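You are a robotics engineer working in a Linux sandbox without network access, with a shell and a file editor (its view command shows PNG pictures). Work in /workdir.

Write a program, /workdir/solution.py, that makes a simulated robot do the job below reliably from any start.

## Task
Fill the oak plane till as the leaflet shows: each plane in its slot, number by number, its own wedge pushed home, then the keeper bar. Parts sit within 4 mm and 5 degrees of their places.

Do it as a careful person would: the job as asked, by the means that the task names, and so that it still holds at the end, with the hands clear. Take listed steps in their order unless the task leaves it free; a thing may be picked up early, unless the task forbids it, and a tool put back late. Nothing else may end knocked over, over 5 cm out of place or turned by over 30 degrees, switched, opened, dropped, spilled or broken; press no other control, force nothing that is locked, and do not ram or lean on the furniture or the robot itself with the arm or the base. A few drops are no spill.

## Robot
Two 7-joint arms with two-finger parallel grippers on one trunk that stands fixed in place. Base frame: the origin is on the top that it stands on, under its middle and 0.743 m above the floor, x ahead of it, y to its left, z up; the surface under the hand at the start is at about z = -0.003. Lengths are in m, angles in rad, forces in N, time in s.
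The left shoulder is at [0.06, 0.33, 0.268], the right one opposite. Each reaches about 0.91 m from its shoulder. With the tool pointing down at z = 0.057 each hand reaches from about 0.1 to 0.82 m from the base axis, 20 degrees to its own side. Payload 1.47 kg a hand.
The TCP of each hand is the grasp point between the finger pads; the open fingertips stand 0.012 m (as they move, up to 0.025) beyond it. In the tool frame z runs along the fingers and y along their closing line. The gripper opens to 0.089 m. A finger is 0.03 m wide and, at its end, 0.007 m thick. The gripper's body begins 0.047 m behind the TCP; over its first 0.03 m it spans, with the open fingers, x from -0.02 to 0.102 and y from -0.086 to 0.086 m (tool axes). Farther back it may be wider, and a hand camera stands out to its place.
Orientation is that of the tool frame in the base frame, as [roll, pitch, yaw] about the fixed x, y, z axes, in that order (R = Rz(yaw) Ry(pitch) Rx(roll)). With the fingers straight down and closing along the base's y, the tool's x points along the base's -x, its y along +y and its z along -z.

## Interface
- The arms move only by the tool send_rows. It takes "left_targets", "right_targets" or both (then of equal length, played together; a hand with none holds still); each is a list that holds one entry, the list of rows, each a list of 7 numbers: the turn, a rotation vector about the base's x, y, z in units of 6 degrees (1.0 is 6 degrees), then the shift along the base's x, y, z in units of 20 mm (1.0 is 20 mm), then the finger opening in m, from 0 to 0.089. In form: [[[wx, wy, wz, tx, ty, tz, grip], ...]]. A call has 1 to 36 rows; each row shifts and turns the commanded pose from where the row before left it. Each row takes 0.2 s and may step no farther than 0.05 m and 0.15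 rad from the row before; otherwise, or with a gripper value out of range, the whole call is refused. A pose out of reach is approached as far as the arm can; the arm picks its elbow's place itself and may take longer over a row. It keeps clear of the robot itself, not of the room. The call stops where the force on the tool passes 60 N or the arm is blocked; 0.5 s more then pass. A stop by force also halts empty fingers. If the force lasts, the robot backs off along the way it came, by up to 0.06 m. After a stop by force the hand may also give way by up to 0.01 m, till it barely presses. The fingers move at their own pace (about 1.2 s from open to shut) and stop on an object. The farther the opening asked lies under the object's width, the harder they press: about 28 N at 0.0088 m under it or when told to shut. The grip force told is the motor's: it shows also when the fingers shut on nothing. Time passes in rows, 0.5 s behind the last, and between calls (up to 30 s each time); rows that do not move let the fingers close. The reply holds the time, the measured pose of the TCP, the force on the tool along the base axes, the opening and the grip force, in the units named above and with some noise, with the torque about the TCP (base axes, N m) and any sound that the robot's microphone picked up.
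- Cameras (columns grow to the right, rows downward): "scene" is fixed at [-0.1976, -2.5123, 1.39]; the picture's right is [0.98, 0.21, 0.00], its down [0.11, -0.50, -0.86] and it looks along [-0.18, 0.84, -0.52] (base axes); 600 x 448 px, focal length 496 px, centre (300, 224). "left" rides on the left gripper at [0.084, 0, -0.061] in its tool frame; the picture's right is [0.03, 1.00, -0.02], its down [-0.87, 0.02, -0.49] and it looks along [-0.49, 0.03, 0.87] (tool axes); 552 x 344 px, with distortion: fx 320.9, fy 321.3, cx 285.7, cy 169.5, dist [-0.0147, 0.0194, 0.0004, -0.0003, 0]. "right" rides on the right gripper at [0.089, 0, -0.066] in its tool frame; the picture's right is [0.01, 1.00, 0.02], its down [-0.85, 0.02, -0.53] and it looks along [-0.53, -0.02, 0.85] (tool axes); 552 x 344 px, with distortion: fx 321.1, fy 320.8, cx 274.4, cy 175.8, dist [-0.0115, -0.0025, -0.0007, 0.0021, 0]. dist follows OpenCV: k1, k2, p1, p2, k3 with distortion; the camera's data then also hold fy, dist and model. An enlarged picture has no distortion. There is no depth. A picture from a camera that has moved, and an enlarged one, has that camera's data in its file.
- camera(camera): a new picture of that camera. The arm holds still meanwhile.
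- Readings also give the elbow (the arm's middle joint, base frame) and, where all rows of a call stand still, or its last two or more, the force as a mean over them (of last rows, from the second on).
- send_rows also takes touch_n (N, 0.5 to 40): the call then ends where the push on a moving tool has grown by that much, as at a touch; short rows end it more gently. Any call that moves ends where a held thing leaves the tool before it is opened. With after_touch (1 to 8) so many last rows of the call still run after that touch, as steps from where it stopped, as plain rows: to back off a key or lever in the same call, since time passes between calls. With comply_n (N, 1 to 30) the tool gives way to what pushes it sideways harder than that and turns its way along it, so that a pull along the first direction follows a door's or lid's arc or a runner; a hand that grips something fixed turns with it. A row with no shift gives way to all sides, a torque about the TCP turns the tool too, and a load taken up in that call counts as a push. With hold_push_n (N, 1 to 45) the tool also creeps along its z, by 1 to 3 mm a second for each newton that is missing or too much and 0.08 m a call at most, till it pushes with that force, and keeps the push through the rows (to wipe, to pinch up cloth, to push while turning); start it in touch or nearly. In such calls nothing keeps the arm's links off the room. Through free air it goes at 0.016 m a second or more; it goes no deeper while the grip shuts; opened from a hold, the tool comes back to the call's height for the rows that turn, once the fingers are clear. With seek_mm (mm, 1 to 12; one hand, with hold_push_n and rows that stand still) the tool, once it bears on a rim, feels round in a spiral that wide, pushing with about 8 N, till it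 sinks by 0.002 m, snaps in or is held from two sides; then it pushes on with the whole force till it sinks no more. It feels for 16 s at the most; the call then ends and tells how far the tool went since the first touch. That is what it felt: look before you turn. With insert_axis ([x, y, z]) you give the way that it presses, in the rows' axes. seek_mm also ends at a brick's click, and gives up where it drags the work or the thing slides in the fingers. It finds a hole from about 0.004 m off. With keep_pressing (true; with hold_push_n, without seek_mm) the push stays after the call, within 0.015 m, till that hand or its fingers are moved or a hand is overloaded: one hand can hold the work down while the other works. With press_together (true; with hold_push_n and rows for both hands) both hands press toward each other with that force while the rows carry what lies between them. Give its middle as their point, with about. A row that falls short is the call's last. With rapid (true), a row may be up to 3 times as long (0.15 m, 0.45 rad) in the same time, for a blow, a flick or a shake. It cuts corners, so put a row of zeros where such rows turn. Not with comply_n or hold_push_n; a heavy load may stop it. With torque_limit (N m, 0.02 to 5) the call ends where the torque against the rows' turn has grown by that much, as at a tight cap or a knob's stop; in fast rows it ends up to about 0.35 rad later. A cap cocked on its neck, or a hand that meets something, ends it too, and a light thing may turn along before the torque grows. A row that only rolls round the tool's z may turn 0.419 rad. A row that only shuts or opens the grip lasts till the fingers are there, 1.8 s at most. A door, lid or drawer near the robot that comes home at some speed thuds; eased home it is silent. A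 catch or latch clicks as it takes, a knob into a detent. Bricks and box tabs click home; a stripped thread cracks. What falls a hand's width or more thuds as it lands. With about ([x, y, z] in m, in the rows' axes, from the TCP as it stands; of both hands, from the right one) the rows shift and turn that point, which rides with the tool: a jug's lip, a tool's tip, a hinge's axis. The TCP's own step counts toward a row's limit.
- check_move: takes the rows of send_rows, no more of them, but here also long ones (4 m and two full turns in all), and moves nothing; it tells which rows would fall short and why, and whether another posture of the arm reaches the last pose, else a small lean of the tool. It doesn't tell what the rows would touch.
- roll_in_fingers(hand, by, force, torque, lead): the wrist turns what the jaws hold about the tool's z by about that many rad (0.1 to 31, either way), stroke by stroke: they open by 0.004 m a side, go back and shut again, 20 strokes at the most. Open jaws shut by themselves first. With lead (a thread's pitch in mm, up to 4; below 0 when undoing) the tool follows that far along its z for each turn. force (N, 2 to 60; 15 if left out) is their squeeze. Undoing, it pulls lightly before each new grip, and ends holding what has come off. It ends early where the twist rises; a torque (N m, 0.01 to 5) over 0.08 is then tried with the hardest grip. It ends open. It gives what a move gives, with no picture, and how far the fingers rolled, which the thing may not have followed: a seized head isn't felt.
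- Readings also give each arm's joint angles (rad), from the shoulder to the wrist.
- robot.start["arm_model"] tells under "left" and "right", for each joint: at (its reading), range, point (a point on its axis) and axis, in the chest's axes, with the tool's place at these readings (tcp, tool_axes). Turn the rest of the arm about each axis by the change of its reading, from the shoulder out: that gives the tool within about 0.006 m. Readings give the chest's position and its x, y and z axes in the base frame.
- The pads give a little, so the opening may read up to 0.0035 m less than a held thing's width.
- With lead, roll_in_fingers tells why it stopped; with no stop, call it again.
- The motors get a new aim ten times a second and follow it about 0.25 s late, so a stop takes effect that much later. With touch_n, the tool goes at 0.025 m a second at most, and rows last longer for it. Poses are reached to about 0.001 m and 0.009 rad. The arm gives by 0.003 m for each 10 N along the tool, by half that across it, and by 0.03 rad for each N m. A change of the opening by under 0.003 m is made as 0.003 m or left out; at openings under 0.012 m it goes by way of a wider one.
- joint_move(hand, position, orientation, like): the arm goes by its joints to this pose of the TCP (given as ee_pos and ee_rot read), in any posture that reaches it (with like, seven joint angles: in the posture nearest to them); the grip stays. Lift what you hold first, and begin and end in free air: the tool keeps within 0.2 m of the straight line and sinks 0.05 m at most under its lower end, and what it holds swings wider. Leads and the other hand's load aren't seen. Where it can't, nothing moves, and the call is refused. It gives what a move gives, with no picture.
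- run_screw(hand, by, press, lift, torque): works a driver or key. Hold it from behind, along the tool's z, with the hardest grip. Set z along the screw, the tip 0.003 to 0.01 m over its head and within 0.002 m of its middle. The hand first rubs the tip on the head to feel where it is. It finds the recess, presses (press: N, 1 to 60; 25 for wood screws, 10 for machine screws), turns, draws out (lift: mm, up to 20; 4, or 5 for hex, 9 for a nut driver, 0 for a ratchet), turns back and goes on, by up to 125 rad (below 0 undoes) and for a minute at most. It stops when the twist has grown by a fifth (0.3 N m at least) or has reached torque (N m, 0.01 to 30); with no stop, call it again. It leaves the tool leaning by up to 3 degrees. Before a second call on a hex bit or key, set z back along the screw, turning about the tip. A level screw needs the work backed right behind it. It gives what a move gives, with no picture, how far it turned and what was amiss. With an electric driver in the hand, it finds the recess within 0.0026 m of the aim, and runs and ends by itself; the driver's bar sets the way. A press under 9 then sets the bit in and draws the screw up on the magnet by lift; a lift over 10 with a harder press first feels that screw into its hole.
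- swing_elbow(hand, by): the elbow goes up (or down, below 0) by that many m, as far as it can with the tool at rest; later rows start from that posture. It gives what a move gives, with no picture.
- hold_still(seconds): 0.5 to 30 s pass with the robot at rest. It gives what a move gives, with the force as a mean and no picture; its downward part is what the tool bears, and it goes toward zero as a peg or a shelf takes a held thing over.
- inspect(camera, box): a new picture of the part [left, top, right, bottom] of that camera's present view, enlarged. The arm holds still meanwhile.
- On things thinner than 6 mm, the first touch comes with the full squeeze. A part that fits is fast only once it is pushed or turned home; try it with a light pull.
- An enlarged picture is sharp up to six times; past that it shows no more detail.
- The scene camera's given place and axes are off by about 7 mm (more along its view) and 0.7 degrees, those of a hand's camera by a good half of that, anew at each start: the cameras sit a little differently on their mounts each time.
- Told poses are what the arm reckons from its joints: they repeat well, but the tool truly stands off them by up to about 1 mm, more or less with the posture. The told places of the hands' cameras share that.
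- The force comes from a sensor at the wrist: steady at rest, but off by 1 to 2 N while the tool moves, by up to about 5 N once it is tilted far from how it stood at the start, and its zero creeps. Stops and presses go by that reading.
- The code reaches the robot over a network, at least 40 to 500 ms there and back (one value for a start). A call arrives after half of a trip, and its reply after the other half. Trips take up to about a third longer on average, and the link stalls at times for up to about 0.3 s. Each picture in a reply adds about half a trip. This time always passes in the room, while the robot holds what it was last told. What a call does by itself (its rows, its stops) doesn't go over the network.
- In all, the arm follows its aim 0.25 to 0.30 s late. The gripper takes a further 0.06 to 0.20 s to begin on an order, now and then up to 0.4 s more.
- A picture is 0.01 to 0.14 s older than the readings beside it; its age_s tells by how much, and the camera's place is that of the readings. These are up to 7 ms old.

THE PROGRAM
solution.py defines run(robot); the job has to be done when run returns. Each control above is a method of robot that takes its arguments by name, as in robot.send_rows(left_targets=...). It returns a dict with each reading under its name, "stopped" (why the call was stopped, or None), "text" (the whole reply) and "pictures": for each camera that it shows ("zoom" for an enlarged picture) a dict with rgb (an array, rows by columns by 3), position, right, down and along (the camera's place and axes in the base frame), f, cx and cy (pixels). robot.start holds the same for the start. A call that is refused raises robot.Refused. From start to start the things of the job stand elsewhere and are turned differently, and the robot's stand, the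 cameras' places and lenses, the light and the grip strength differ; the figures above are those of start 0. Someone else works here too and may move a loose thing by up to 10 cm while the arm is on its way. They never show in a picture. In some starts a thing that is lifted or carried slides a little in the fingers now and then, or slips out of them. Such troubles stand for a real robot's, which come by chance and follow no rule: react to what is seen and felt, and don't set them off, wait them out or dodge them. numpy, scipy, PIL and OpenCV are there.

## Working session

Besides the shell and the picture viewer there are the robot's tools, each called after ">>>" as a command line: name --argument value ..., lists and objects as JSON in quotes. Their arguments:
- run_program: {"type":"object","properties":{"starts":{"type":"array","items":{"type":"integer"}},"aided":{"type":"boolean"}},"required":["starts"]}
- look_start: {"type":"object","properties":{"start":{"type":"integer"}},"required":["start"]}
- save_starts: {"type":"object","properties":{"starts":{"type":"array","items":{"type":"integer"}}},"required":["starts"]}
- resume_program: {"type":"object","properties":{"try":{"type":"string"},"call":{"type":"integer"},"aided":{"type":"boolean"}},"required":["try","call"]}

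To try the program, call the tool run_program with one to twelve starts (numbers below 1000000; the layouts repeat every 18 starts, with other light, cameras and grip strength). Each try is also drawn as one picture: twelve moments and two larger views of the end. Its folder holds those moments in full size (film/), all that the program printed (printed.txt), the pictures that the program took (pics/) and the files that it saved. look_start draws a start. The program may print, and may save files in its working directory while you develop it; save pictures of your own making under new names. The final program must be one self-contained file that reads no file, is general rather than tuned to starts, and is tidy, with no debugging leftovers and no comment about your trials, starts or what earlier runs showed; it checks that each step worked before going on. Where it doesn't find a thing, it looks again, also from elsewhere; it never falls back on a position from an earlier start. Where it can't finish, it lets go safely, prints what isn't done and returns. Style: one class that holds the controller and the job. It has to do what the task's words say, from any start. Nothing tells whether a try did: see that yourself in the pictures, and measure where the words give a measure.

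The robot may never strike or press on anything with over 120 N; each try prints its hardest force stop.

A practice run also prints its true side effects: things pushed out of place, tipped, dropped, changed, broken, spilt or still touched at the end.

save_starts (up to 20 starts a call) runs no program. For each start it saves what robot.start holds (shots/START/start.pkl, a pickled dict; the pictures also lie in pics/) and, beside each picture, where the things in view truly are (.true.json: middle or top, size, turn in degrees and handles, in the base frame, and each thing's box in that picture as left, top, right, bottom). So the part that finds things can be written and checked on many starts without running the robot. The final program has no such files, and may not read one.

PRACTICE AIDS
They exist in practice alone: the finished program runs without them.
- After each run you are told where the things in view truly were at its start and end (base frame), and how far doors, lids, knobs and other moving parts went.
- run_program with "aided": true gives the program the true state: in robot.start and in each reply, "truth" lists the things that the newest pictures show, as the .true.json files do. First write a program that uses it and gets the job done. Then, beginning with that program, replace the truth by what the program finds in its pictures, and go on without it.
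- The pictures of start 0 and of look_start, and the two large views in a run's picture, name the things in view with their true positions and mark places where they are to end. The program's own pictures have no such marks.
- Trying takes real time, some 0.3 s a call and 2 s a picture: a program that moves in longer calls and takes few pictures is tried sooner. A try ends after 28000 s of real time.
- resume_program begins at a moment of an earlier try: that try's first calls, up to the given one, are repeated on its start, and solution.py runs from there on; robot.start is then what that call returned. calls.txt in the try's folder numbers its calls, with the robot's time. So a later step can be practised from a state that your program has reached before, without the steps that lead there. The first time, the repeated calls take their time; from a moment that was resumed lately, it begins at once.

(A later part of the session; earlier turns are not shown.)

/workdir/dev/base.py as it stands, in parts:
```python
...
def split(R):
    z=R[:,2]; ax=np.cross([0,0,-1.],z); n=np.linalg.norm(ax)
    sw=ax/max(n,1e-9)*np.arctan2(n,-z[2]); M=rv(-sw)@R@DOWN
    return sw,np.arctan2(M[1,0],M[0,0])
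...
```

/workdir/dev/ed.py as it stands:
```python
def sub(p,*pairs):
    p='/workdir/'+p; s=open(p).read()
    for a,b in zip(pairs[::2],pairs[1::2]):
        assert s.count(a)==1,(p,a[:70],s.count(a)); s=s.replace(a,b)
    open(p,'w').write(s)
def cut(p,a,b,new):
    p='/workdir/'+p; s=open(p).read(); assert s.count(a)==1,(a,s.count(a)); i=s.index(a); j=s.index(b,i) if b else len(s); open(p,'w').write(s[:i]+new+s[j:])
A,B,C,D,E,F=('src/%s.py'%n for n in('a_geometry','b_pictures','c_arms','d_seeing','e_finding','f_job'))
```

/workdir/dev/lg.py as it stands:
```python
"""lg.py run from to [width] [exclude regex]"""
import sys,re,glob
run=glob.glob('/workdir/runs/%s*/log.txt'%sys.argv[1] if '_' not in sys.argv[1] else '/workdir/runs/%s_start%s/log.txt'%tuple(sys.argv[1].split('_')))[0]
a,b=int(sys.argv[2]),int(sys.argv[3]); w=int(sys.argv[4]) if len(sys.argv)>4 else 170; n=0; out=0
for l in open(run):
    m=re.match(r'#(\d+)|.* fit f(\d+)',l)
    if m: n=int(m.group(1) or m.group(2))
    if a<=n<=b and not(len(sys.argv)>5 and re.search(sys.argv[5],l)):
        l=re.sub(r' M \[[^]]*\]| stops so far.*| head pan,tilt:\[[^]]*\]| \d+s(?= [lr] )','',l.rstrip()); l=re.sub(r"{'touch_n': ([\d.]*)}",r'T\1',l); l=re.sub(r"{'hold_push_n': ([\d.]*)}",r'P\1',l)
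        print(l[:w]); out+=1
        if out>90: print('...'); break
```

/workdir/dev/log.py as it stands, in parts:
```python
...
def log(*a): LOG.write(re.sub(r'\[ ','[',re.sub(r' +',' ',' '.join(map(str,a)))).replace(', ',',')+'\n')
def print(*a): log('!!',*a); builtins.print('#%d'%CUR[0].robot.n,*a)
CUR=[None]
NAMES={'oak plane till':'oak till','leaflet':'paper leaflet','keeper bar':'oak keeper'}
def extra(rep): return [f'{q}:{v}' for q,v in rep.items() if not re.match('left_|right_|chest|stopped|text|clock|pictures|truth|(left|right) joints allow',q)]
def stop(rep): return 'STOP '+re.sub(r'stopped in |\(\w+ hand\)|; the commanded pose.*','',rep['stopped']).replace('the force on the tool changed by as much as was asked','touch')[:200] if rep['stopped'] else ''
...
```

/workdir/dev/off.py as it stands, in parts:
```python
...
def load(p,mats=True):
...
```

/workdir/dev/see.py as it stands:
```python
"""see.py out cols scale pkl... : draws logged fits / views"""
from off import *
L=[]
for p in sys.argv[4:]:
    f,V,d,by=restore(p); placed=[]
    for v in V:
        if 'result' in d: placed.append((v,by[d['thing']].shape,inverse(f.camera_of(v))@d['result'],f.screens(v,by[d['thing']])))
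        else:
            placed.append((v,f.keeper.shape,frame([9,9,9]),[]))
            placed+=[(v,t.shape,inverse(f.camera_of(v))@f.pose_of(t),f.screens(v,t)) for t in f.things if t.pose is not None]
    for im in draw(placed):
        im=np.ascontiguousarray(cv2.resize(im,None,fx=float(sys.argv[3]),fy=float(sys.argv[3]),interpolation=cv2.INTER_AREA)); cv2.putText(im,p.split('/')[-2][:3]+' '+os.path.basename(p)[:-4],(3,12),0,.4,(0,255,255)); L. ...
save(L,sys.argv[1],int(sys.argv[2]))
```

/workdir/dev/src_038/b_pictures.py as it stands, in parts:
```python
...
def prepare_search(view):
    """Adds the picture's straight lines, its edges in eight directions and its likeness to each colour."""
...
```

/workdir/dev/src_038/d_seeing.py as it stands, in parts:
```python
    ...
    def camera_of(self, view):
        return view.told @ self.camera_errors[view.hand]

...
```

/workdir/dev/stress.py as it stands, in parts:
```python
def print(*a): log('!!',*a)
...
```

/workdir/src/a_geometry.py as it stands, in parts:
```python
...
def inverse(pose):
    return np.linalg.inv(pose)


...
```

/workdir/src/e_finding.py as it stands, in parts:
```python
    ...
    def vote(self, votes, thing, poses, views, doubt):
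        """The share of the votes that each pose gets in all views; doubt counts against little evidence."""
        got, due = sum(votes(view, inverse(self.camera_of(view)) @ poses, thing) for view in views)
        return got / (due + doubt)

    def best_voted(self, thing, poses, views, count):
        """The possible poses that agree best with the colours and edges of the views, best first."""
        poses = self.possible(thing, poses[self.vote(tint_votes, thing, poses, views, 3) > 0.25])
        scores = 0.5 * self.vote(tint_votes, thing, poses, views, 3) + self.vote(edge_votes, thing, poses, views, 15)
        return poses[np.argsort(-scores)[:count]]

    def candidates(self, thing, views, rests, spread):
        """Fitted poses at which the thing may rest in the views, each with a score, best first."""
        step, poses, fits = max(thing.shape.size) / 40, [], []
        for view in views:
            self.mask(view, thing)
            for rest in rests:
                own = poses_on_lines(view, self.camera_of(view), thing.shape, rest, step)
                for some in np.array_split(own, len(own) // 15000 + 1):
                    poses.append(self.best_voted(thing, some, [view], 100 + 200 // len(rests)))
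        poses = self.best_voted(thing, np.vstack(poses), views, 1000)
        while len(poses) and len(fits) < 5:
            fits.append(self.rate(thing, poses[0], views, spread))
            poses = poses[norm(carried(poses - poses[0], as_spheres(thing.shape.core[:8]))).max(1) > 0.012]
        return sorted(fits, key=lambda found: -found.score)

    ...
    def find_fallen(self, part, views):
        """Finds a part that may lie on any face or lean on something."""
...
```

>>> run_program --starts '[2,6,8,10,13,15,17]' --aided true

```text
start 2: the program ran to its end; ended at 1732 s after 770 calls; force stops 0; side effects: tl plane1 was dropped, not set down; picture: runs/042_start2/film.png
truly, at the start (base frame, m): black plane middle [0.209, 0.568, 0.031], turned 27.0 degrees; black wedge middle [0.464, -0.181, 0.01], turned 83.0 degrees; orange plane middle [0.314, 0.324, 0.031], turned 14.0 degrees; orange wedge middle [0.303, -0.107, 0.018], turned 179.0 degrees; cream plane middle [0.324, 0.458, 0.031], turned -178.0 degrees; cream wedge middle [0.3, -0.282, 0.018], turned 179.0 degrees; red plane middle [0.276, 0.243, 0.031], turned 15.0 degrees; red wedge middle [0.301, -0.195, 0.018], turned 179.0 degrees; brown plane middle [0.323, 0.397, 0.031], turned 178.0 degrees; brown wedge middle [0.302, -0.151, 0.018], turned 179.0 degrees; keeper bar middle [0.26, -0.468, 0.005], turned 170.0 degrees; leaflet middle [0.564, 0.154, 0.132], turned -76.0 degrees; oak plane till middle [0.321, 0.072, 0.051], turned -84.0 degrees
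truly, at the end (base frame, m): black plane middle [0.314, 0.173, 0.05], turned -174.0 degrees; black wedge middle [0.303, 0.172, 0.085], turned -174.0 degrees; orange plane middle [0.293, 0.341, 0.011], turned 0.0 degrees; orange wedge middle [0.304, -0.105, 0.018], turned 179.0 degrees; cream plane middle [0.324, 0.086, 0.05], turned -174.0 degrees; cream wedge middle [0.313, 0.085, 0.085], turned -174.0 degrees; red plane middle [0.329, 0.036, 0.05], turned -174.0 degrees; red wedge middle [0.319, 0.035, 0.085], turned -174.0 degrees; brown plane middle [0.335, -0.018, 0.05], turned -174.0 degrees; brown wedge middle [0.325, -0.019, 0.085], turned -173.0 degrees; keeper bar middle [0.387, 0.079, 0.089], turned 96.0 degrees; oak plane till middle [0.321, 0.072, 0.051], turned -84.0 degrees; wedge rest middle [0.3, -0.192, 0.006], turned -91.0 degrees; leaflet middle [0.564, 0.154, 0.132], turned -76.0 degrees
truly, parts that move: flat brown box inner wall turns from 90 (shut) to 0 (open) degrees: -0 at the start, -0 to -0 on the way, -0 at the end; flat brown box wall top turns from 90 (shut) to 0 (open) degrees: -0 at the start, -0 to -0 on the way, -0 at the end; flat brown box front wall turns from 90 (shut) to 0 (open) degrees: -0 at the start, -0 to -0 on the way, -0 at the end; flat brown box right front ear turns from 90 (shut) to 0 (open) degrees: -0 at the start, -0 to -0 on the way, -0 at the end
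blap:49+42, orap:91+76 FAIL, crep:167+58, redp:225+43, brop:268+54, blaw:322+59, crew:381+160 x5, redw:541+77, brow:618+96, oakk:714+56

start 6: the program ran to its end; ended at 2073 s after 995 calls; force stops 0; side effects: none; picture: runs/042_start6/film.png
truly, at the start (base frame, m): black plane middle [0.378, 0.154, 0.028], turned 179.0 degrees; black wedge middle [0.267, -0.382, 0.014], turned -161.0 degrees; orange plane middle [0.383, 0.241, 0.028], turned -162.0 degrees; orange wedge middle [0.23, -0.272, 0.014], turned -161.0 degrees; cream plane middle [0.374, 0.44, 0.028], turned 158.0 degrees; cream wedge middle [0.28, -0.419, 0.014], turned -161.0 degrees; red plane middle [0.329, 0.107, 0.028], turned 1.0 degrees; red wedge middle [0.255, -0.345, 0.014], turned -161.0 degrees; brown plane middle [0.254, 0.321, 0.028], turned -4.0 degrees; brown wedge middle [0.242, -0.309, 0.014], turned -161.0 degrees; keeper bar middle [0.445, -0.481, 0.002], turned 87.0 degrees; leaflet middle [0.579, -0.095, 0.128], turned -83.0 degrees; oak plane till middle [0.316, -0.083, 0.05], turned -89.0 degrees
truly, at the end (base frame, m): black plane middle [0.319, 0.021, 0.049], turned -179.0 degrees; black wedge middle [0.308, 0.021, 0.086], turned -179.0 degrees; orange plane middle [0.319, -0.022, 0.049], turned -179.0 degrees; orange wedge middle [0.308, -0.022, 0.086], turned -179.0 degrees; cream plane middle [0.32, -0.069, 0.049], turned -179.0 degrees; cream wedge middle [0.309, -0.069, 0.086], turned -179.0 degrees; red plane middle [0.32, -0.122, 0.049], turned -179.0 degrees; red wedge middle [0.3, -0.52, 0.007], turned 180.0 degrees; brown plane middle [0.322, -0.177, 0.049], turned -179.0 degrees; brown wedge middle [0.31, -0.178, 0.086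], turned -179.0 degrees; keeper bar middle [0.385, -0.083, 0.089], turned 91.0 degrees; oak plane till middle [0.316, -0.083, 0.05], turned -89.0 degrees; leaflet middle [0.579, -0.095, 0.128], turned -83.0 degrees; wedge rest middle [0.253, -0.348, 0.002], turned -72.0 degrees
blap:41+42, orap:83+41, crep:124+42, redp:166+43, brop:209+56, blaw:265+94 x2, oraw:359+100, crew:459+74, redw:533+320 FAIL, brow:853+78, oakk:931+64

start 8: the program ran to its end; ended at 750 s after 298 calls; force stops 0; side effects: tl wedge0 was dropped, not set down; picture: runs/042_start8/film.png
truly, at the start (base frame, m): black plane middle [0.261, 0.422, 0.031], turned 179.0 degrees; black wedge middle [0.276, -0.294, 0.017], turned 178.0 degrees; orange plane middle [0.236, 0.514, 0.031], turned -17.0 degrees; orange wedge middle [0.282, -0.164, 0.017], turned 178.0 degrees; cream plane middle [0.265, 0.276, 0.031], turned -162.0 degrees; cream wedge middle [0.275, -0.337, 0.017], turned 178.0 degrees; red plane middle [0.354, 0.355, 0.031], turned 169.0 degrees; red wedge middle [0.278, -0.251, 0.017], turned 178.0 degrees; brown plane middle [0.365, 0.227, 0.031], turned -175.0 degrees; brown wedge middle [0.495, -0.221, 0.009], turned 74.0 degrees; keeper bar middle [0.257, -0.429, 0.004], turned 162.0 degrees; leaflet middle [0.599, 0.112, 0.13], turned -85.0 degrees; oak plane till middle [0.324, 0.02, 0.053], turned -89.0 degrees; wedge rest middle [0.276, -0.25, 0.004], turned -92.0 degrees
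truly, at the end (base frame, m): black plane middle [0.325, 0.128, 0.052], turned -179.0 degrees; black wedge middle [0.138, -0.279, 0.001], turned 160.0 degrees; orange plane middle [0.326, 0.083, 0.052], turned -179.0 degrees; orange wedge middle [0.282, -0.164, 0.017], turned 178.0 degrees; cream plane middle [0.327, 0.034, 0.052], turned -179.0 degrees; cream wedge middle [0.275, -0.337, 0.017], turned 178.0 degrees; red plane middle [0.328, -0.02, 0.052], turned -179.0 degrees; red wedge middle [0.278, -0.251, 0.017], turned 178.0 degrees; brown plane middle [0.328, -0.078, 0.052], turned -179.0 degrees; brown wedge middle [0.495, -0.221, 0.009], turned 74.0 degrees; keeper bar middle [0.257, -0.429, 0.004], turned 162.0 degrees; wedge rest middle [0.276, -0.251, 0.004], turned -92.0 degrees; small thumb plane middle [0.153, -0.709, 0.007], turned -7.0 degrees
blap:48+42, orap:90+43, crep:133+41, redp:174+42, brop:216+41, blaw:257+41 FAIL, oraw:298+0 FAIL, crew:298+0 FAIL, redw:298+0 FAIL, brow:298+0 FAIL, oakk:298+0 FAIL

start 10: the program ran to its end; ended at 1566 s after 718 calls; force stops 0; side effects: none; picture: runs/042_start10/film.png
truly, at the start (base frame, m): black plane middle [0.322, 0.33, 0.03], turned -180.0 degrees; orange plane middle [0.167, 0.499, 0.03], turned -65.0 degrees; orange wedge middle [0.356, -0.176, 0.018], turned 179.0 degrees; cream plane middle [0.271, 0.193, 0.03], turned -174.0 degrees; cream wedge middle [0.497, -0.208, 0.009], turned -80.0 degrees; red plane middle [0.273, 0.371, 0.03], turned -179.0 degrees; red wedge middle [0.355, -0.255, 0.018], turned 179.0 degrees; brown plane middle [0.392, 0.254, 0.03], turned 176.0 degrees; brown wedge middle [0.356, -0.215, 0.018], turned 179.0 degrees; keeper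 bar middle [0.519, -0.456, 0.005], turned 34.0 degrees; leaflet middle [0.629, -0.034, 0.131], turned -87.0 degrees; oak plane till middle [0.362, 0.005, 0.05], turned -84.0 degrees; wedge rest middle [0.353, -0.255, 0.006], turned -91.0 degrees
truly, at the end (base frame, m): black plane middle [0.354, 0.105, 0.049], turned -173.0 degrees; black wedge middle [0.344, 0.103, 0.085], turned -173.0 degrees; orange plane middle [0.359, 0.065, 0.049], turned -173.0 degrees; orange wedge middle [0.348, 0.063, 0.085], turned -173.0 degrees; cream plane middle [0.364, 0.02, 0.049], turned -173.0 degrees; cream wedge middle [0.354, 0.019, 0.085], turned -174.0 degrees; red plane middle [0.37, -0.032, 0.049], turned -173.0 degrees; red wedge middle [0.36, -0.033, 0.085], turned -173.0 degrees; brown plane middle [0.376, -0.086, 0.049], turned -173.0 degrees; brown wedge middle [0.366, -0.087, 0.085], turned -173.0 degrees; keeper bar middle [0.428, 0.013, 0.088], turned -83.0 degrees; oak plane till middle [0.362, 0.005, 0.05], turned -83.0 degrees; leaflet middle [0.629, -0.034, 0.131], turned -87.0 degrees; wedge rest middle [0.352, -0.255, 0.006], turned -90.0 degrees
truly, parts that move: flat brown box inner wall turns from 90 (shut) to 0 (open) degrees: -0 at the start, -0 to -0 on the way, -0 at the end; flat brown box left front ear turns from 90 (shut) to 0 (open) degrees: -0 at the start, -0 to -0 on the way, -0 at the end
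blap:48+42, orap:90+83 x3, crep:173+43, redp:216+41, brop:257+41, blaw:298+73, oraw:371+80 x2, crew:451+59, redw:510+77, brow:587+81, oakk:668+50

start 13: the program ran to its end; ended at 2699 s after 1091 calls; force stops 1, the hardest at 60 N; side effects: none; picture: runs/042_start13/film.png
truly, at the start (base frame, m): black plane middle [0.366, 0.308, 0.03], turned 173.0 degrees; black wedge middle [0.305, -0.343, 0.014], turned -173.0 degrees; orange plane middle [0.283, 0.202, 0.03], turned 170.0 degrees; orange wedge middle [0.291, -0.221, 0.014], turned -173.0 degrees; cream plane middle [0.329, 0.5, 0.03], turned -132.0 degrees; cream wedge middle [0.42, -0.358, 0.005], turned 81.0 degrees; red plane middle [0.361, 0.379, 0.03], turned -173.0 degrees; red wedge middle [0.295, -0.262, 0.014], turned -173.0 degrees; brown plane middle [0.384, 0.255, 0.03], turned 173.0 degrees; brown wedge middle [0.3, -0.302, 0.014], turned -173.0 degrees; keeper bar middle [0.402, -0.525, 0.001], turned -164.0 degrees; leaflet middle [0.612, -0.004, 0.126], turned -97.0 degrees; oak plane till middle [0.335, -0.014, 0.053], turned -95.0 degrees
truly, at the end (base frame, m): black plane middle [0.28, 0.322, 0.004], turned -174.0 degrees; black wedge middle [0.306, -0.345, 0.014], turned -173.0 degrees; orange plane middle [0.362, 0.042, 0.052], turned 170.0 degrees; orange wedge middle [0.35, 0.044, 0.093], turned 171.0 degrees; cream plane middle [0.353, -0.01, 0.052], turned -10.0 degrees; cream wedge middle [0.22, 0.01, 0.05], turned 170.0 degrees; red plane middle [0.343, -0.066, 0.052], turned 170.0 degrees; red wedge middle [0.33, -0.064, 0.093], turned 170.0 degrees; brown plane middle [0.331, -0.129, 0.052], turned 170.0 degrees; brown wedge middle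 [0.319, -0.126, 0.093], turned 170.0 degrees; keeper bar middle [0.421, -0.039, 0.097], turned 80.0 degrees; oak plane till middle [0.346, -0.025, 0.053], turned -100.0 degrees; leaflet middle [0.612, -0.004, 0.126], turned -97.0 degrees; wedge rest middle [0.299, -0.305, 0.0], turned -83.0 degrees
truly, parts that move: flat brown box inner wall turns from 90 (shut) to 0 (open) degrees: -0 at the start, -0 to -0 on the way, -0 at the end; flat brown box left front ear turns from 90 (shut) to 0 (open) degrees: -0 at the start, -0 to -0 on the way, -0 at the end
blap:48+150 FAIL, orap:198+58, crep:256+43, redp:299+41, brop:340+59, oraw:399+74, crew:473+334 FAIL, redw:810+78, brow:888+116 x2, oakk:1004+87 x2

start 15: the program did not end by itself; ended at 207 s after 87 calls; force stops 0; side effects: none; picture: runs/042_start15/film.png
truly, at the start (base frame, m): black plane middle [0.347, 0.22, 0.029], turned -178.0 degrees; orange plane middle [0.297, 0.272, 0.029], turned -172.0 degrees; cream plane middle [0.28, 0.534, 0.029], turned -155.0 degrees; cream wedge middle [0.438, -0.244, 0.005], turned -101.0 degrees; red plane middle [0.214, 0.412, 0.029], turned 173.0 degrees; red wedge middle [0.321, -0.265, 0.013], turned -171.0 degrees; brown plane middle [0.299, 0.337, 0.029], turned 6.0 degrees; keeper bar middle [0.462, -0.411, 0.0], turned 14.0 degrees; leaflet middle [0.596, -0.023, 0.125], turned -86.0 degrees; oak plane till middle [0.328, 0.02, 0.052], turned -85.0 degrees
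truly, at the end (base frame, m): black plane middle [0.398, 0.23, 0.003], turned -175.0 degrees; black wedge middle [0.327, -0.306, 0.013], turned -171.0 degrees; orange plane middle [0.297, 0.272, 0.029], turned -173.0 degrees; orange wedge middle [0.309, -0.183, 0.013], turned -171.0 degrees; cream plane middle [0.28, 0.534, 0.029], turned -155.0 degrees; cream wedge middle [0.438, -0.244, 0.005], turned -101.0 degrees; red plane middle [0.214, 0.412, 0.029], turned 173.0 degrees; red wedge middle [0.321, -0.265, 0.013], turned -171.0 degrees; brown plane middle [0.299, 0.337, 0.029], turned 6.0 degrees; brown wedge middle [0.315, -0.224, 0.013], turned -171.0 degrees; keeper bar middle [0.462, -0.411, 0.0], turned 14.0 degrees; oak plane till middle [0.328, 0.019, 0.052], turned -85.0 degrees; leaflet middle [0.596, -0.023, 0.125], turned -86.0 degrees

start 17: the program ran to its end; ended at 2223 s after 775 calls; force stops 0; side effects: none; picture: runs/042_start17/film.png
truly, at the start (base frame, m): black plane middle [0.337, 0.261, 0.027], turned -8.0 degrees; black wedge middle [0.427, -0.314, 0.003], turned -144.0 degrees; orange plane middle [0.253, 0.496, 0.027], turned -140.0 degrees; orange wedge middle [0.275, -0.184, 0.012], turned 174.0 degrees; cream plane middle [0.373, 0.385, 0.027], turned 175.0 degrees; cream wedge middle [0.257, -0.359, 0.012], turned 174.0 degrees; red plane middle [0.33, 0.181, 0.027], turned -6.0 degrees; red wedge middle [0.266, -0.272, 0.012], turned 174.0 degrees; brown plane middle [0.317, 0.317, 0.027], turned -12.0 degrees; brown wedge middle [0.271, -0.228, 0.012], turned 174.0 degrees; keeper bar middle [0.235, -0.482, -0.001], turned 19.0 degrees; leaflet middle [0.558, -0.015, 0.124], turned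 -92.0 degrees; oak plane till middle [0.289, 0.002, 0.049], turned -96.0 degrees
truly, at the end (base frame, m): black plane middle [0.326, 0.273, 0.002], turned -7.0 degrees; black wedge middle [0.427, -0.314, 0.003], turned -144.0 degrees; orange plane middle [0.299, 0.069, 0.048], turned 174.0 degrees; orange wedge middle [0.244, -0.143, -0.006], turned 175.0 degrees; cream plane middle [0.295, 0.017, 0.048], turned 174.0 degrees; cream wedge middle [0.283, 0.018, 0.088], turned 174.0 degrees; red plane middle [0.289, -0.037, 0.048], turned 174.0 degrees; red wedge middle [0.277, -0.036, 0.088], turned 174.0 degrees; brown plane middle [0.283, -0.099, 0.048], turned 174.0 degrees; brown wedge middle [0.271, -0.099, 0.088], turned 174.0 degrees; keeper bar middle [0.363, -0.004, 0.092], turned 84.0 degrees; oak plane till middle [0.289, 0.003, 0.049], turned -96.0 degrees; leaflet middle [0.558, -0.015, 0.124], turned -92.0 degrees; wedge rest middle [0.198, -0.288, -0.001], turned -66.0 degrees
truly, parts that move: flat brown box inner wall turns from 90 (shut) to 0 (open) degrees: -0 at the start, -0 to -0 on the way, -0 at the end; flat brown box wall top turns from 90 (shut) to 0 (open) degrees: -0 at the start, -0 to -0 on the way, -0 at the end
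blap:48+86 FAIL, orap:134+41, crep:175+42, redp:217+87 x2, brop:304+41, oraw:345+122 FAIL, crew:467+98, redw:565+88 x3, brow:653+74, oakk:727+48
```

```bash
cd /workdir; cat > dev/tr.py <<'E'
"""tr.py run : troubles, compact"""
import sys,re,glob
for p in sorted(glob.glob('/workdir/runs/%s_*/log.txt'%sys.argv[1])):
    n=0; out=[]
    for l in open(p):
        m=re.match(r'#(\d+)|==.*#(\d+)',l)
        if m: n=m.group(1) or m.group(2)
        if l.startswith('!!') and 'dropped' not in l:
            t=re.sub(r'!! Trouble: |the |there |\.\n','',l)[:70]
            if out and out[-1][0]==t: out[-1][1].append(n)
            else: out.append((t,[n]))
    print(p.split('/')[-2],'; '.join(t+' '+','.join(ns[:8]) for t,ns in out))
E
python3 dev/tr.py 042; tail -12 runs/042_start15/log.txt | cut -c1-200; python3 dev/lg.py 042_8 272 298 170 'find |check_neigh|set_fing|Trouble|==' | tail -22
```

```text
042_start10 left arm didn't get there: stopped in row 36 (left hand): arm was bloc 114; was no room to hold orange plane 124; left arm didn't get there: it fell short 378
042_start13 was no room to hold black plane 77,104,126; fingers didn't get round black plane 145,163,180,198; fingers didn't get round cream wedge 505; cream wedge won't enter its mortise 586,653; cream wedge slipped out of right hand 658; cream wedge won't enter its mortise 730; cream wedge slipped out of right hand 735; cream wedge won't enter its mortise 807; brown wedge sticks in its rest 901; fingers didn't get round oak keeper 1035
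042_start15 was no room to hold black plane 77
042_start17 was no room to hold black plane 78,89,98,107,116,125,134; fingers didn't get round red plane 246; was no room to hold orange wedge 377,401,421,430,439,454,467; right arm didn't get there: it fell short 572,578
042_start2 was no room to hold orange plane 113,122,131,140,149,158,167; fingers didn't get round cream wedge 415,431,448,468
042_start6 black wedge slipped out of right hand 298; no grip on red wedge leads to its place 601,643,685,727,769,811,853
042_start8 was no room to hold black wedge 290; right arm has no free way 297,297,297,297,297,297,298,298
!! Trouble: there was no room to hold the black plane.
#78 195s l set_fingers<let_go 1 [448. 234.3 84.2] [180. 0.1 95.4] F [0.1,-0.1,-0.2] M [0.01,0.01,0.0] g 8.1 0 
#79 196s l let_go<empty_hands 5 [447.3 234.2 144.1] [179.9 0.1 95.4] F [0.0,-0.1,-0.3] M [0.01,0.0,0.0] g 8.1 0 
== black plane 2 #79
#80 198s l swing swing_to<go [382.3 269.3 218.4] dq 0.00 F [0.2,0.0,-0.2] g 8.1 
#81 200s l set_fingers<aim_camera 1 [382.4 269.2 218.2] [179.9 -2. 90.3] F [0.3,0.0,-0.2] M [0.01,0.03,0.0] g 88.9 0 
#83 202s l swing swing_to<go [382.6 128.2 218.2] dq 0.03 F [0.0,0.3,0.2] g 88.9 
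#84 203s l go<aim_camera 3 [381.6 128.7 196.1] [180. -42.2 90. ] F [0.5,0.7,0.0] M [-0.08,0.04,0.06] g 88.9 0 
#86 207s l swing swing_to<go [426.2 233.1 218.2] dq 0.00 F [-0.2,0.0,-0.3] g 88.9 
 fit f0087_orange_plane check_neighbours share 0.74 of 231 change [0.2 0. 0.2 0. 0. -0. ] ERR [0.2 0.3 -0. ] -0.1
 fit f0087_brown_plane check_neighbours share 0.72 of 146 change [-0.5 0. 0.1 0. 0. -0. ] ERR [-0.9 -0. -0.3] -0.6
 find black plane 0.99 0.91 0.86 0.84 0.64 -> 0.99 (0.71 of 197; 0.61) [394.7 266. 3.5 90. 0. 5.5] ERR [0.1 0.2 0.5] 0.5
#278 r go<aim_camera 3 [257.1 -385.7 199.4] [-179.8 -45.1 89.9] F [-0.6,0.0,1.1] g 88.8 0
#280 r swing swing_to<go [300.8 -289.6 218.7] dq 0.01 F [-0.7,-0.2,0.0] g 88.8
 fallen 34s [138.1 -282.2 8.9 0. 0. -28.2] true [0.138,-0.279,0.001] 160.0 90 [-0.003,0.005]
#282 r swing swing_to<go [137.6 -198.2 217.2] dq 0.02 F [-0.2,0.2,0.2] g 88.8
#283 r go<aim_camera 3 [137.9 -198.1 205.5] [179.8 7. 90.1] F [-0.4,0.1,0.5] g 88.8 0
#285 r go<aim_camera 11 [170. -372.3 205.3] [-179.8 -44.6 109.8] F [0.0,0.3,0.2] g 88.8 0
#286 r go<aim_camera 3 [170.3 -372.5 199.8] [180. -45.1 109.9] F [0.1,0.2,0.4] g 88.8 0
#288 r go<aim_camera 22 [221.5 -282.5 205.2] [-179.9 7.2 0. ] F [-0.5,0.2,0.3] g 88.8 0
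 fallen 50s [137.2 -279.2 -0.3 -134.1 4.6 -23.1] true [0.138,-0.279,0.001] 160.0 90 [-0.003,0.005]
#290 r swing swing_to<go [270.2 -495.1 480. ] dq 0.00 F [-0.3,0.4,0.1] g 88.8
 grip NONE
 grip NONE
 grip NONE
 grip NONE
 grip NONE
 grip NONE
#291 r swing swing_to<go [136.8 -194.9 299.6] dq 0.02 F [0.0,0.1,0.4] g 88.8
#292 r go<aim_camera 5 [136.7 -195.3 205.4] [-180. 7.1 90.1] F [-0.4,0.1,0.8] g 88.8 0
#294 r swing swing_to<go [330. -198.3 204.7] dq 0.00 F [-0.1,-0.3,0.4] g 88.8
#295 r swing swing_to<go [329.9 -197.9 204.7] dq 0.03 F [-0.6,0.0,0.1] g 88.8
#296 r swing swing_to<go [136.6 -410.8 204.7] dq 0.07 F [0.2,-0.2,0.5] g 88.8
#297 r go<aim_camera 3 [136.4 -411. 175.5] [179.7 -57. 90.5] F [0.0,-0.1,0.9] g 88.8 0
```

```bash
cd /workdir; cat runs/042_start15/printed.txt | tail -5; tail -2 runs/042_start15/calls.txt | cut -c1-200; free -m; cat /sys/fs/cgroup/memory.max /sys/fs/cgroup/memory.peak 2>/dev/null; grep oom /sys/fs/cgroup/memory.events; cd dev; cat > t33.py <<'E'
from off import *
import resource
f,views,d,by=load(glob.glob('../runs/042_start15/v0087*')[0],False); print(resource.getrusage(0).ru_maxrss>>10); t=time.time()
f.find_fallen(by['black plane'],[prepare_search(v) for v in views]); print(resource.getrusage(0).ru_maxrss>>10,time.time()-t)
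E
python3 t33.py; python3 see.py /tmp/a.png 3 0.8 ../runs/042_start13/v0{06,08,11,13}*fallen*.pkl ../runs/042_start17/v0097*.pkl ../runs/042_start2/v0112*.pkl; ls ../runs/042_start17/v0[01]* ../runs/042_start2/v01[01]*
```

```text
86 206.9 s joint_move
87 207.1 s camera
               total        used        free      shared  buff/cache   available
Mem:            3983         354        3497          13         363        3629
Swap:              0           0           0
96
592 38.188016176223755
../runs/042_start17/v0033_black_plane.pkl
../runs/042_start17/v0033_black_wedge.pkl
../runs/042_start17/v0048_black_wedge.pkl
../runs/042_start17/v0070_fallen_black_plane.pkl
../runs/042_start17/v0088_fallen_black_plane.pkl
../runs/042_start17/v0097_fallen_black_plane.pkl
../runs/042_start17/v0106_fallen_black_plane.pkl
../runs/042_start17/v0115_fallen_black_plane.pkl
../runs/042_start17/v0124_fallen_black_plane.pkl
../runs/042_start17/v0133_fallen_black_plane.pkl
../runs/042_start17/v0155_fallen_orange_plane.pkl
../runs/042_start17/v0196_fallen_cream_plane.pkl
../runs/042_start2/v0112_fallen_orange_plane.pklgrep: /sys/fs/cgroup/memory.events: No such file or directory
Traceback (most recent call last):
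  File "/workdir/dev/see.py", line 5, in <module>
    f,V,d,by=restore(p); placed=[]
             ~~~~~~~^^^
  File "/workdir/dev/off.py", line 76, in restore
    d=pickle.load(open(path,'rb')); S=d['state']
                  ~~~~^^^^^^^^^^^
FileNotFoundError: [Errno 2] No such file or directory: '../runs/042_start13/v006*fallen*.pkl'
```

```bash
cd /workdir; sed -n '/^def prepare_search/,$p' src/b_pictures.py | grep -v '^$' | sed '/^def poses_on_lines/,/^    return poses @ rest/d'
```

```text
def prepare_search(view):
    """Adds the picture's straight lines, its edges in eight directions and its likeness to each colour."""
    tone = np.log(view.image + 20)
    red, green, blue = cv2.split(tone)
    segments = [np.zeros((0, 2, 2))]
    for channel in (130 * (tone.mean(2) - 3.7), 128 + 300 * (red - green), 128 + 250 * (green - blue)):
        lines = cv2.createLineSegmentDetector(quant=1.0).detect(channel.clip(0, 255).astype(np.uint8))[0]
        if lines is not None:
            segments.append(lines.reshape(-1, 2, 2))
    view.segments = np.concatenate(segments)
    smooth = cv2.GaussianBlur(view.image, (0, 0), 0.8)
    shade = 8 * (smooth.mean(2, keepdims=True) + 25)
    across, down = (cv2.Sobel(smooth, cv2.CV_32F, *order) / shade for order in ((1, 0), (0, 1)))
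    slopes = [norm(np.cos(a) * across + np.sin(a) * down) for a in np.arange(8, dtype=np.float32) * np.pi / 8]
    view.edge_maps = np.array([cv2.dilate(firmness((slopes[k - 4] - slopes[k]).clip(0, None)), np.ones((3, 3)))
                               for k in range(8)])
    tint = np.log(view.image + 5) @ np.array([[1, -1, 0], [0, 1, -1], [1 / 3] * 3], np.float32).T
    green = greenness(view.image)
    tint -= np.median(tint[green >= min(0.6 * np.percentile(green, 97), green.max())], axis=0)
    view.likeness = {colour: np.exp(-(tint - np.float32(middle)) ** 2 @ np.float32(spread) ** -2 / 8)
                     for colour, (middle, spread) in TINTS.items()}
    return view
def rays_of_lines(view, camera):
    """The directions, in the base frame, to both ends of the picture's straight lines."""
    rays = np.dstack([(view.segments - view.centre) / view.focal, np.ones((len(view.segments), 2))])
    rays = rays @ camera[:3, :3].T
    return rays[(rays[..., 2] < -0.3).all(1)]
def pixels_at(view, poses, points):
    """The pixels of a shape's points for each of many poses in the camera's frame."""
    poses, points = poses.astype(np.float32), points.astype(np.float32)
    return project(view, points @ poses[:, :3, :3].transpose(0, 2, 1) + poses[:, None, :3, 3])
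def cells(view, pixels):
    column, row = np.moveaxis((pixels + 0.5).clip(0, np.array(view.image.shape[1::-1], np.float32) - 1), -1, 0)
    return row.astype(int), column.astype(int)
def tint_votes(view, poses, thing):
    """For each pose how many points of the thing show in its colour, and how many are in view."""
    cell = cells(view, pixels_at(view, poses, thing.shape.core))
    return np.array([(view.likeness[thing.colour][cell] * view.free[cell]).sum(1), view.free[cell].sum(1)])
def edge_votes(view, poses, thing):
    """For each pose how many edges of the thing show in the picture, and how many should."""
    edges = thing.shape.edges[(thing.shape.edges[:, 2] * thing.shape.edges[:, 3]).sum(1) < 0.9]
    edges = edges[np.random.default_rng(0).permutation(len(edges))[:120]]
    first, second = (pixels_at(view, poses, edges[:, k]) for k in (0, 1))
    run, cell = second - first, cells(view, (first + second) / 2)
    direction = np.rint(np.arctan2(run[..., 1], run[..., 0]) * 8 / np.pi).astype(int) % 8
    eyes = inverse(poses)[:, :3, 3]
    front = [eyes @ edges[:, k].T > (edges[:, 0] * edges[:, k]).sum(1) for k in (2, 3)]
    weights = (front[0] | front[1]) * view.free[cell] * np.minimum(np.hypot(run[..., 0], run[..., 1]), 6) / 6
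    return np.array([(view.edge_maps[(direction, *cell)] * weights).sum(1), weights.sum(1)])
```

```bash
cd /workdir; cat > /tmp/e.py <<'E'
import sys; sys.path.insert(0,'/workdir/dev')
from ed import *
sub(E,'''        got, due = sum(votes(view, inverse(self.camera_of(view)) @ poses, thing) for view in views)
''','''        got, due = np.hstack([sum(votes(view, inverse(self.camera_of(view)) @ some, thing) for view in views)
                              for some in np.array_split(poses, len(poses) // 2000 + 1)])
''','''                for some in np.array_split(own, len(own) // 15000 + 1):
                    poses.append(self.best_voted(thing, some, [view], 100 + 200 // len(rests)))
''','''                poses.append(self.best_voted(thing, own, [view], (100 + 200 // len(rests)) * (len(own) // 15000 + 1)))
''')
E
python3 /tmp/e.py; cd dev; python3 t33.py; ls ../runs/042_start13/v0[01]*fallen*; python3 see.py /tmp/a.png 3 0.75 $(ls ../runs/042_start13/v0[01]*fallen*.pkl | sed -n '1p;4p') ../runs/042_start17/v00{70,97}*.pkl ../runs/042_start2/v0112*.pkl; cd ..; python3 dev/lg.py 042_13 62 145 150 'swing|park|aim_cam|check_neigh|find |set_fingers<[psl]|pick<fetch|NONE|let_go|Trouble|go<|grip'
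```

```text
96
332 38.96498727798462
../runs/042_start13/v0070_fallen_black_plane.pkl
../runs/042_start13/v0087_fallen_black_plane.pkl
../runs/042_start13/v0119_fallen_black_plane.pkl
../runs/042_start13/v0138_fallen_black_plane.pkl
../runs/042_start13/v0156_fallen_black_plane.pkl
../runs/042_start13/v0173_fallen_black_plane.pkl
../runs/042_start13/v0191_fallen_black_plane.pkl
== black plane 1 #62
 fallen 54s [350.2 334.6 29.8 -25.1 0.4 6.4] true [0.35,0.334,0.031] -174.0 25 [-0.007,0.068]
#74 l shove<pick 20 T4 [388.6 344.9 91.6] [-179.9 0. 6.3] F [0.0,-0.3,0.8] g 0.0 18 STOP row 17 : touch
#75 l shove<pick 3 [389.1 344.9 91.3] [-179.9 -0.1 6.4] F [-2.4,-0.5,8.9] g 0.0 22
 MOVED black plane [0.35,0.334,0.031] -174.0 26 [-0.007,0.068] by [0. 0. 0.]
#76 l shove<pick 5 T20 [438.1 350.9 87.2] [-179.9 0. 6.3] F [0.0,-0.4,0.1] g 0.0 18
 MOVED black plane [0.362,0.334,0.028] -174.0 39 [-0.007,0.064] by [12. 0. -3.]
 MOVED red plane [0.361,0.383,0.03] -174.0 3 [-0.007,0.068] by [0. 3. 0.]
#77 l shove<pick 5 [433.1 350.4 138.1] [-179.9 -0.1 6.3] F [-0.1,0.3,-0.1] g 0.0 17
== black plane 2 #79
 fallen 71s [362.5 334. 27.3 -38.3 0.3 6.4] true [0.362,0.334,0.028] -174.0 39 [-0.007,0.064]
#91 l shove<pick 20 T4 [412.1 354. 76.8] [180. 0. 6.3] F [-0.1,0.2,0.1] g 0.0 20
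 MOVED black plane [0.362,0.333,0.024] -174.0 53 [-0.007,0.055] by [0. -1. -4.]
 MOVED red plane [0.36,0.386,0.032] -173.0 7 [-0.007,0.07] by [-1. 3. 2.]
#92 l shove<pick 5 [407.5 353.7 127.2] [180. -0.1 6.3] F [-0.4,0.3,0.4] g 0.0 21
#97 r shove<pick 21 T4 [413.1 345.6 75.8] [145. 0. -173.8] F [0.4,-0.2,-0.1] g 0.0 21
#98 r shove<pick 5 [407.5 345.2 125.3] [145. 0. -173.8] F [0.2,-0.6,-0.1] g 0.0 22
#102 l shove<pick 15 T4 [487.2 348.5 26.7] [-165. -0.1 96.4] F [0.1,0.2,0.8] g 0.0 21
#103 l shove<pick 5 T12 [437.9 342.4 27.3] [-165.1 -0.1 96.4] F [2.7,1.4,5.6] g 0.0 20
 MOVED black plane [0.326,0.324,0.004] -174.0 90 [-0.007,0.015] by [-36. -9. -20.]
 MOVED red plane [0.359,0.387,0.03] -174.0 0 [-0.007,0.066] by [-1. 1. -2.]
 MOVED brown plane [0.384,0.253,0.03] 175.0 0 [-0.007,0.066] by [0. -2. 0.]
#104 l shove<pick 5 [442.4 343.3 76.7] [-165.1 -0.1 96.4] F [-0.2,0.1,0.4] g 0.0 21
 MOVED black plane [0.324,0.324,0.004] -174.0 90 [-0.007,0.015] by [-2. 0. 0.]
== black plane 3 #110
 fallen 1s [323.8 323.8 3.4 -90. 0. 5.8] true [0.324,0.324,0.004] -174.0 90 [-0.007,0.015]
#124 l shove<pick 15 T4 [448.6 336.6 22.2] [-165. 0. 95.7] F [0.0,0.3,0.5] g 0.0 22
#125 l shove<pick 5 T12 [398.2 332.1 22.2] [-165. 0. 95.7] F [0.7,0.4,0.0] g 0.0 22
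 MOVED black plane [0.281,0.319,0.004] -174.0 90 [-0.007,0.015] by [-43. -5. 0.]
#126 l shove<pick 5 [403.5 332. 72.8] [-165.1 0. 95.7] F [0.2,0.2,-0.1] g 0.0 23
== black plane 4 #129
 fallen 27s [280.8 319.5 3.3 -90. 0. 5.8] true [0.281,0.319,0.004] -174.0 90 [-0.007,0.015]
 fit f0142_black_plane pick share 0.82 of 28 change [-0. 0. 0.3 -0. 0. -0. ] ERR [-0.2 0.8 -0.7] -0.2
#143 l close_on<pick 9 [230.8 315.3 55.6] [179.9 15. 5.8] F [0.0,0.6,0.3] g 78.0 0
#144 l close_on<pick 4 T6 [230. 315.8 26.1] [180. 14.9 5.8] F [-0.8,0.3,0.8] g 78.0 0 STOP row 4 : touch
#145 l close_on<pick 3 [231.4 314.3 55.9] [179.9 14.9 5.8] F [-0.3,0.5,0.2] g 78.0 0
```

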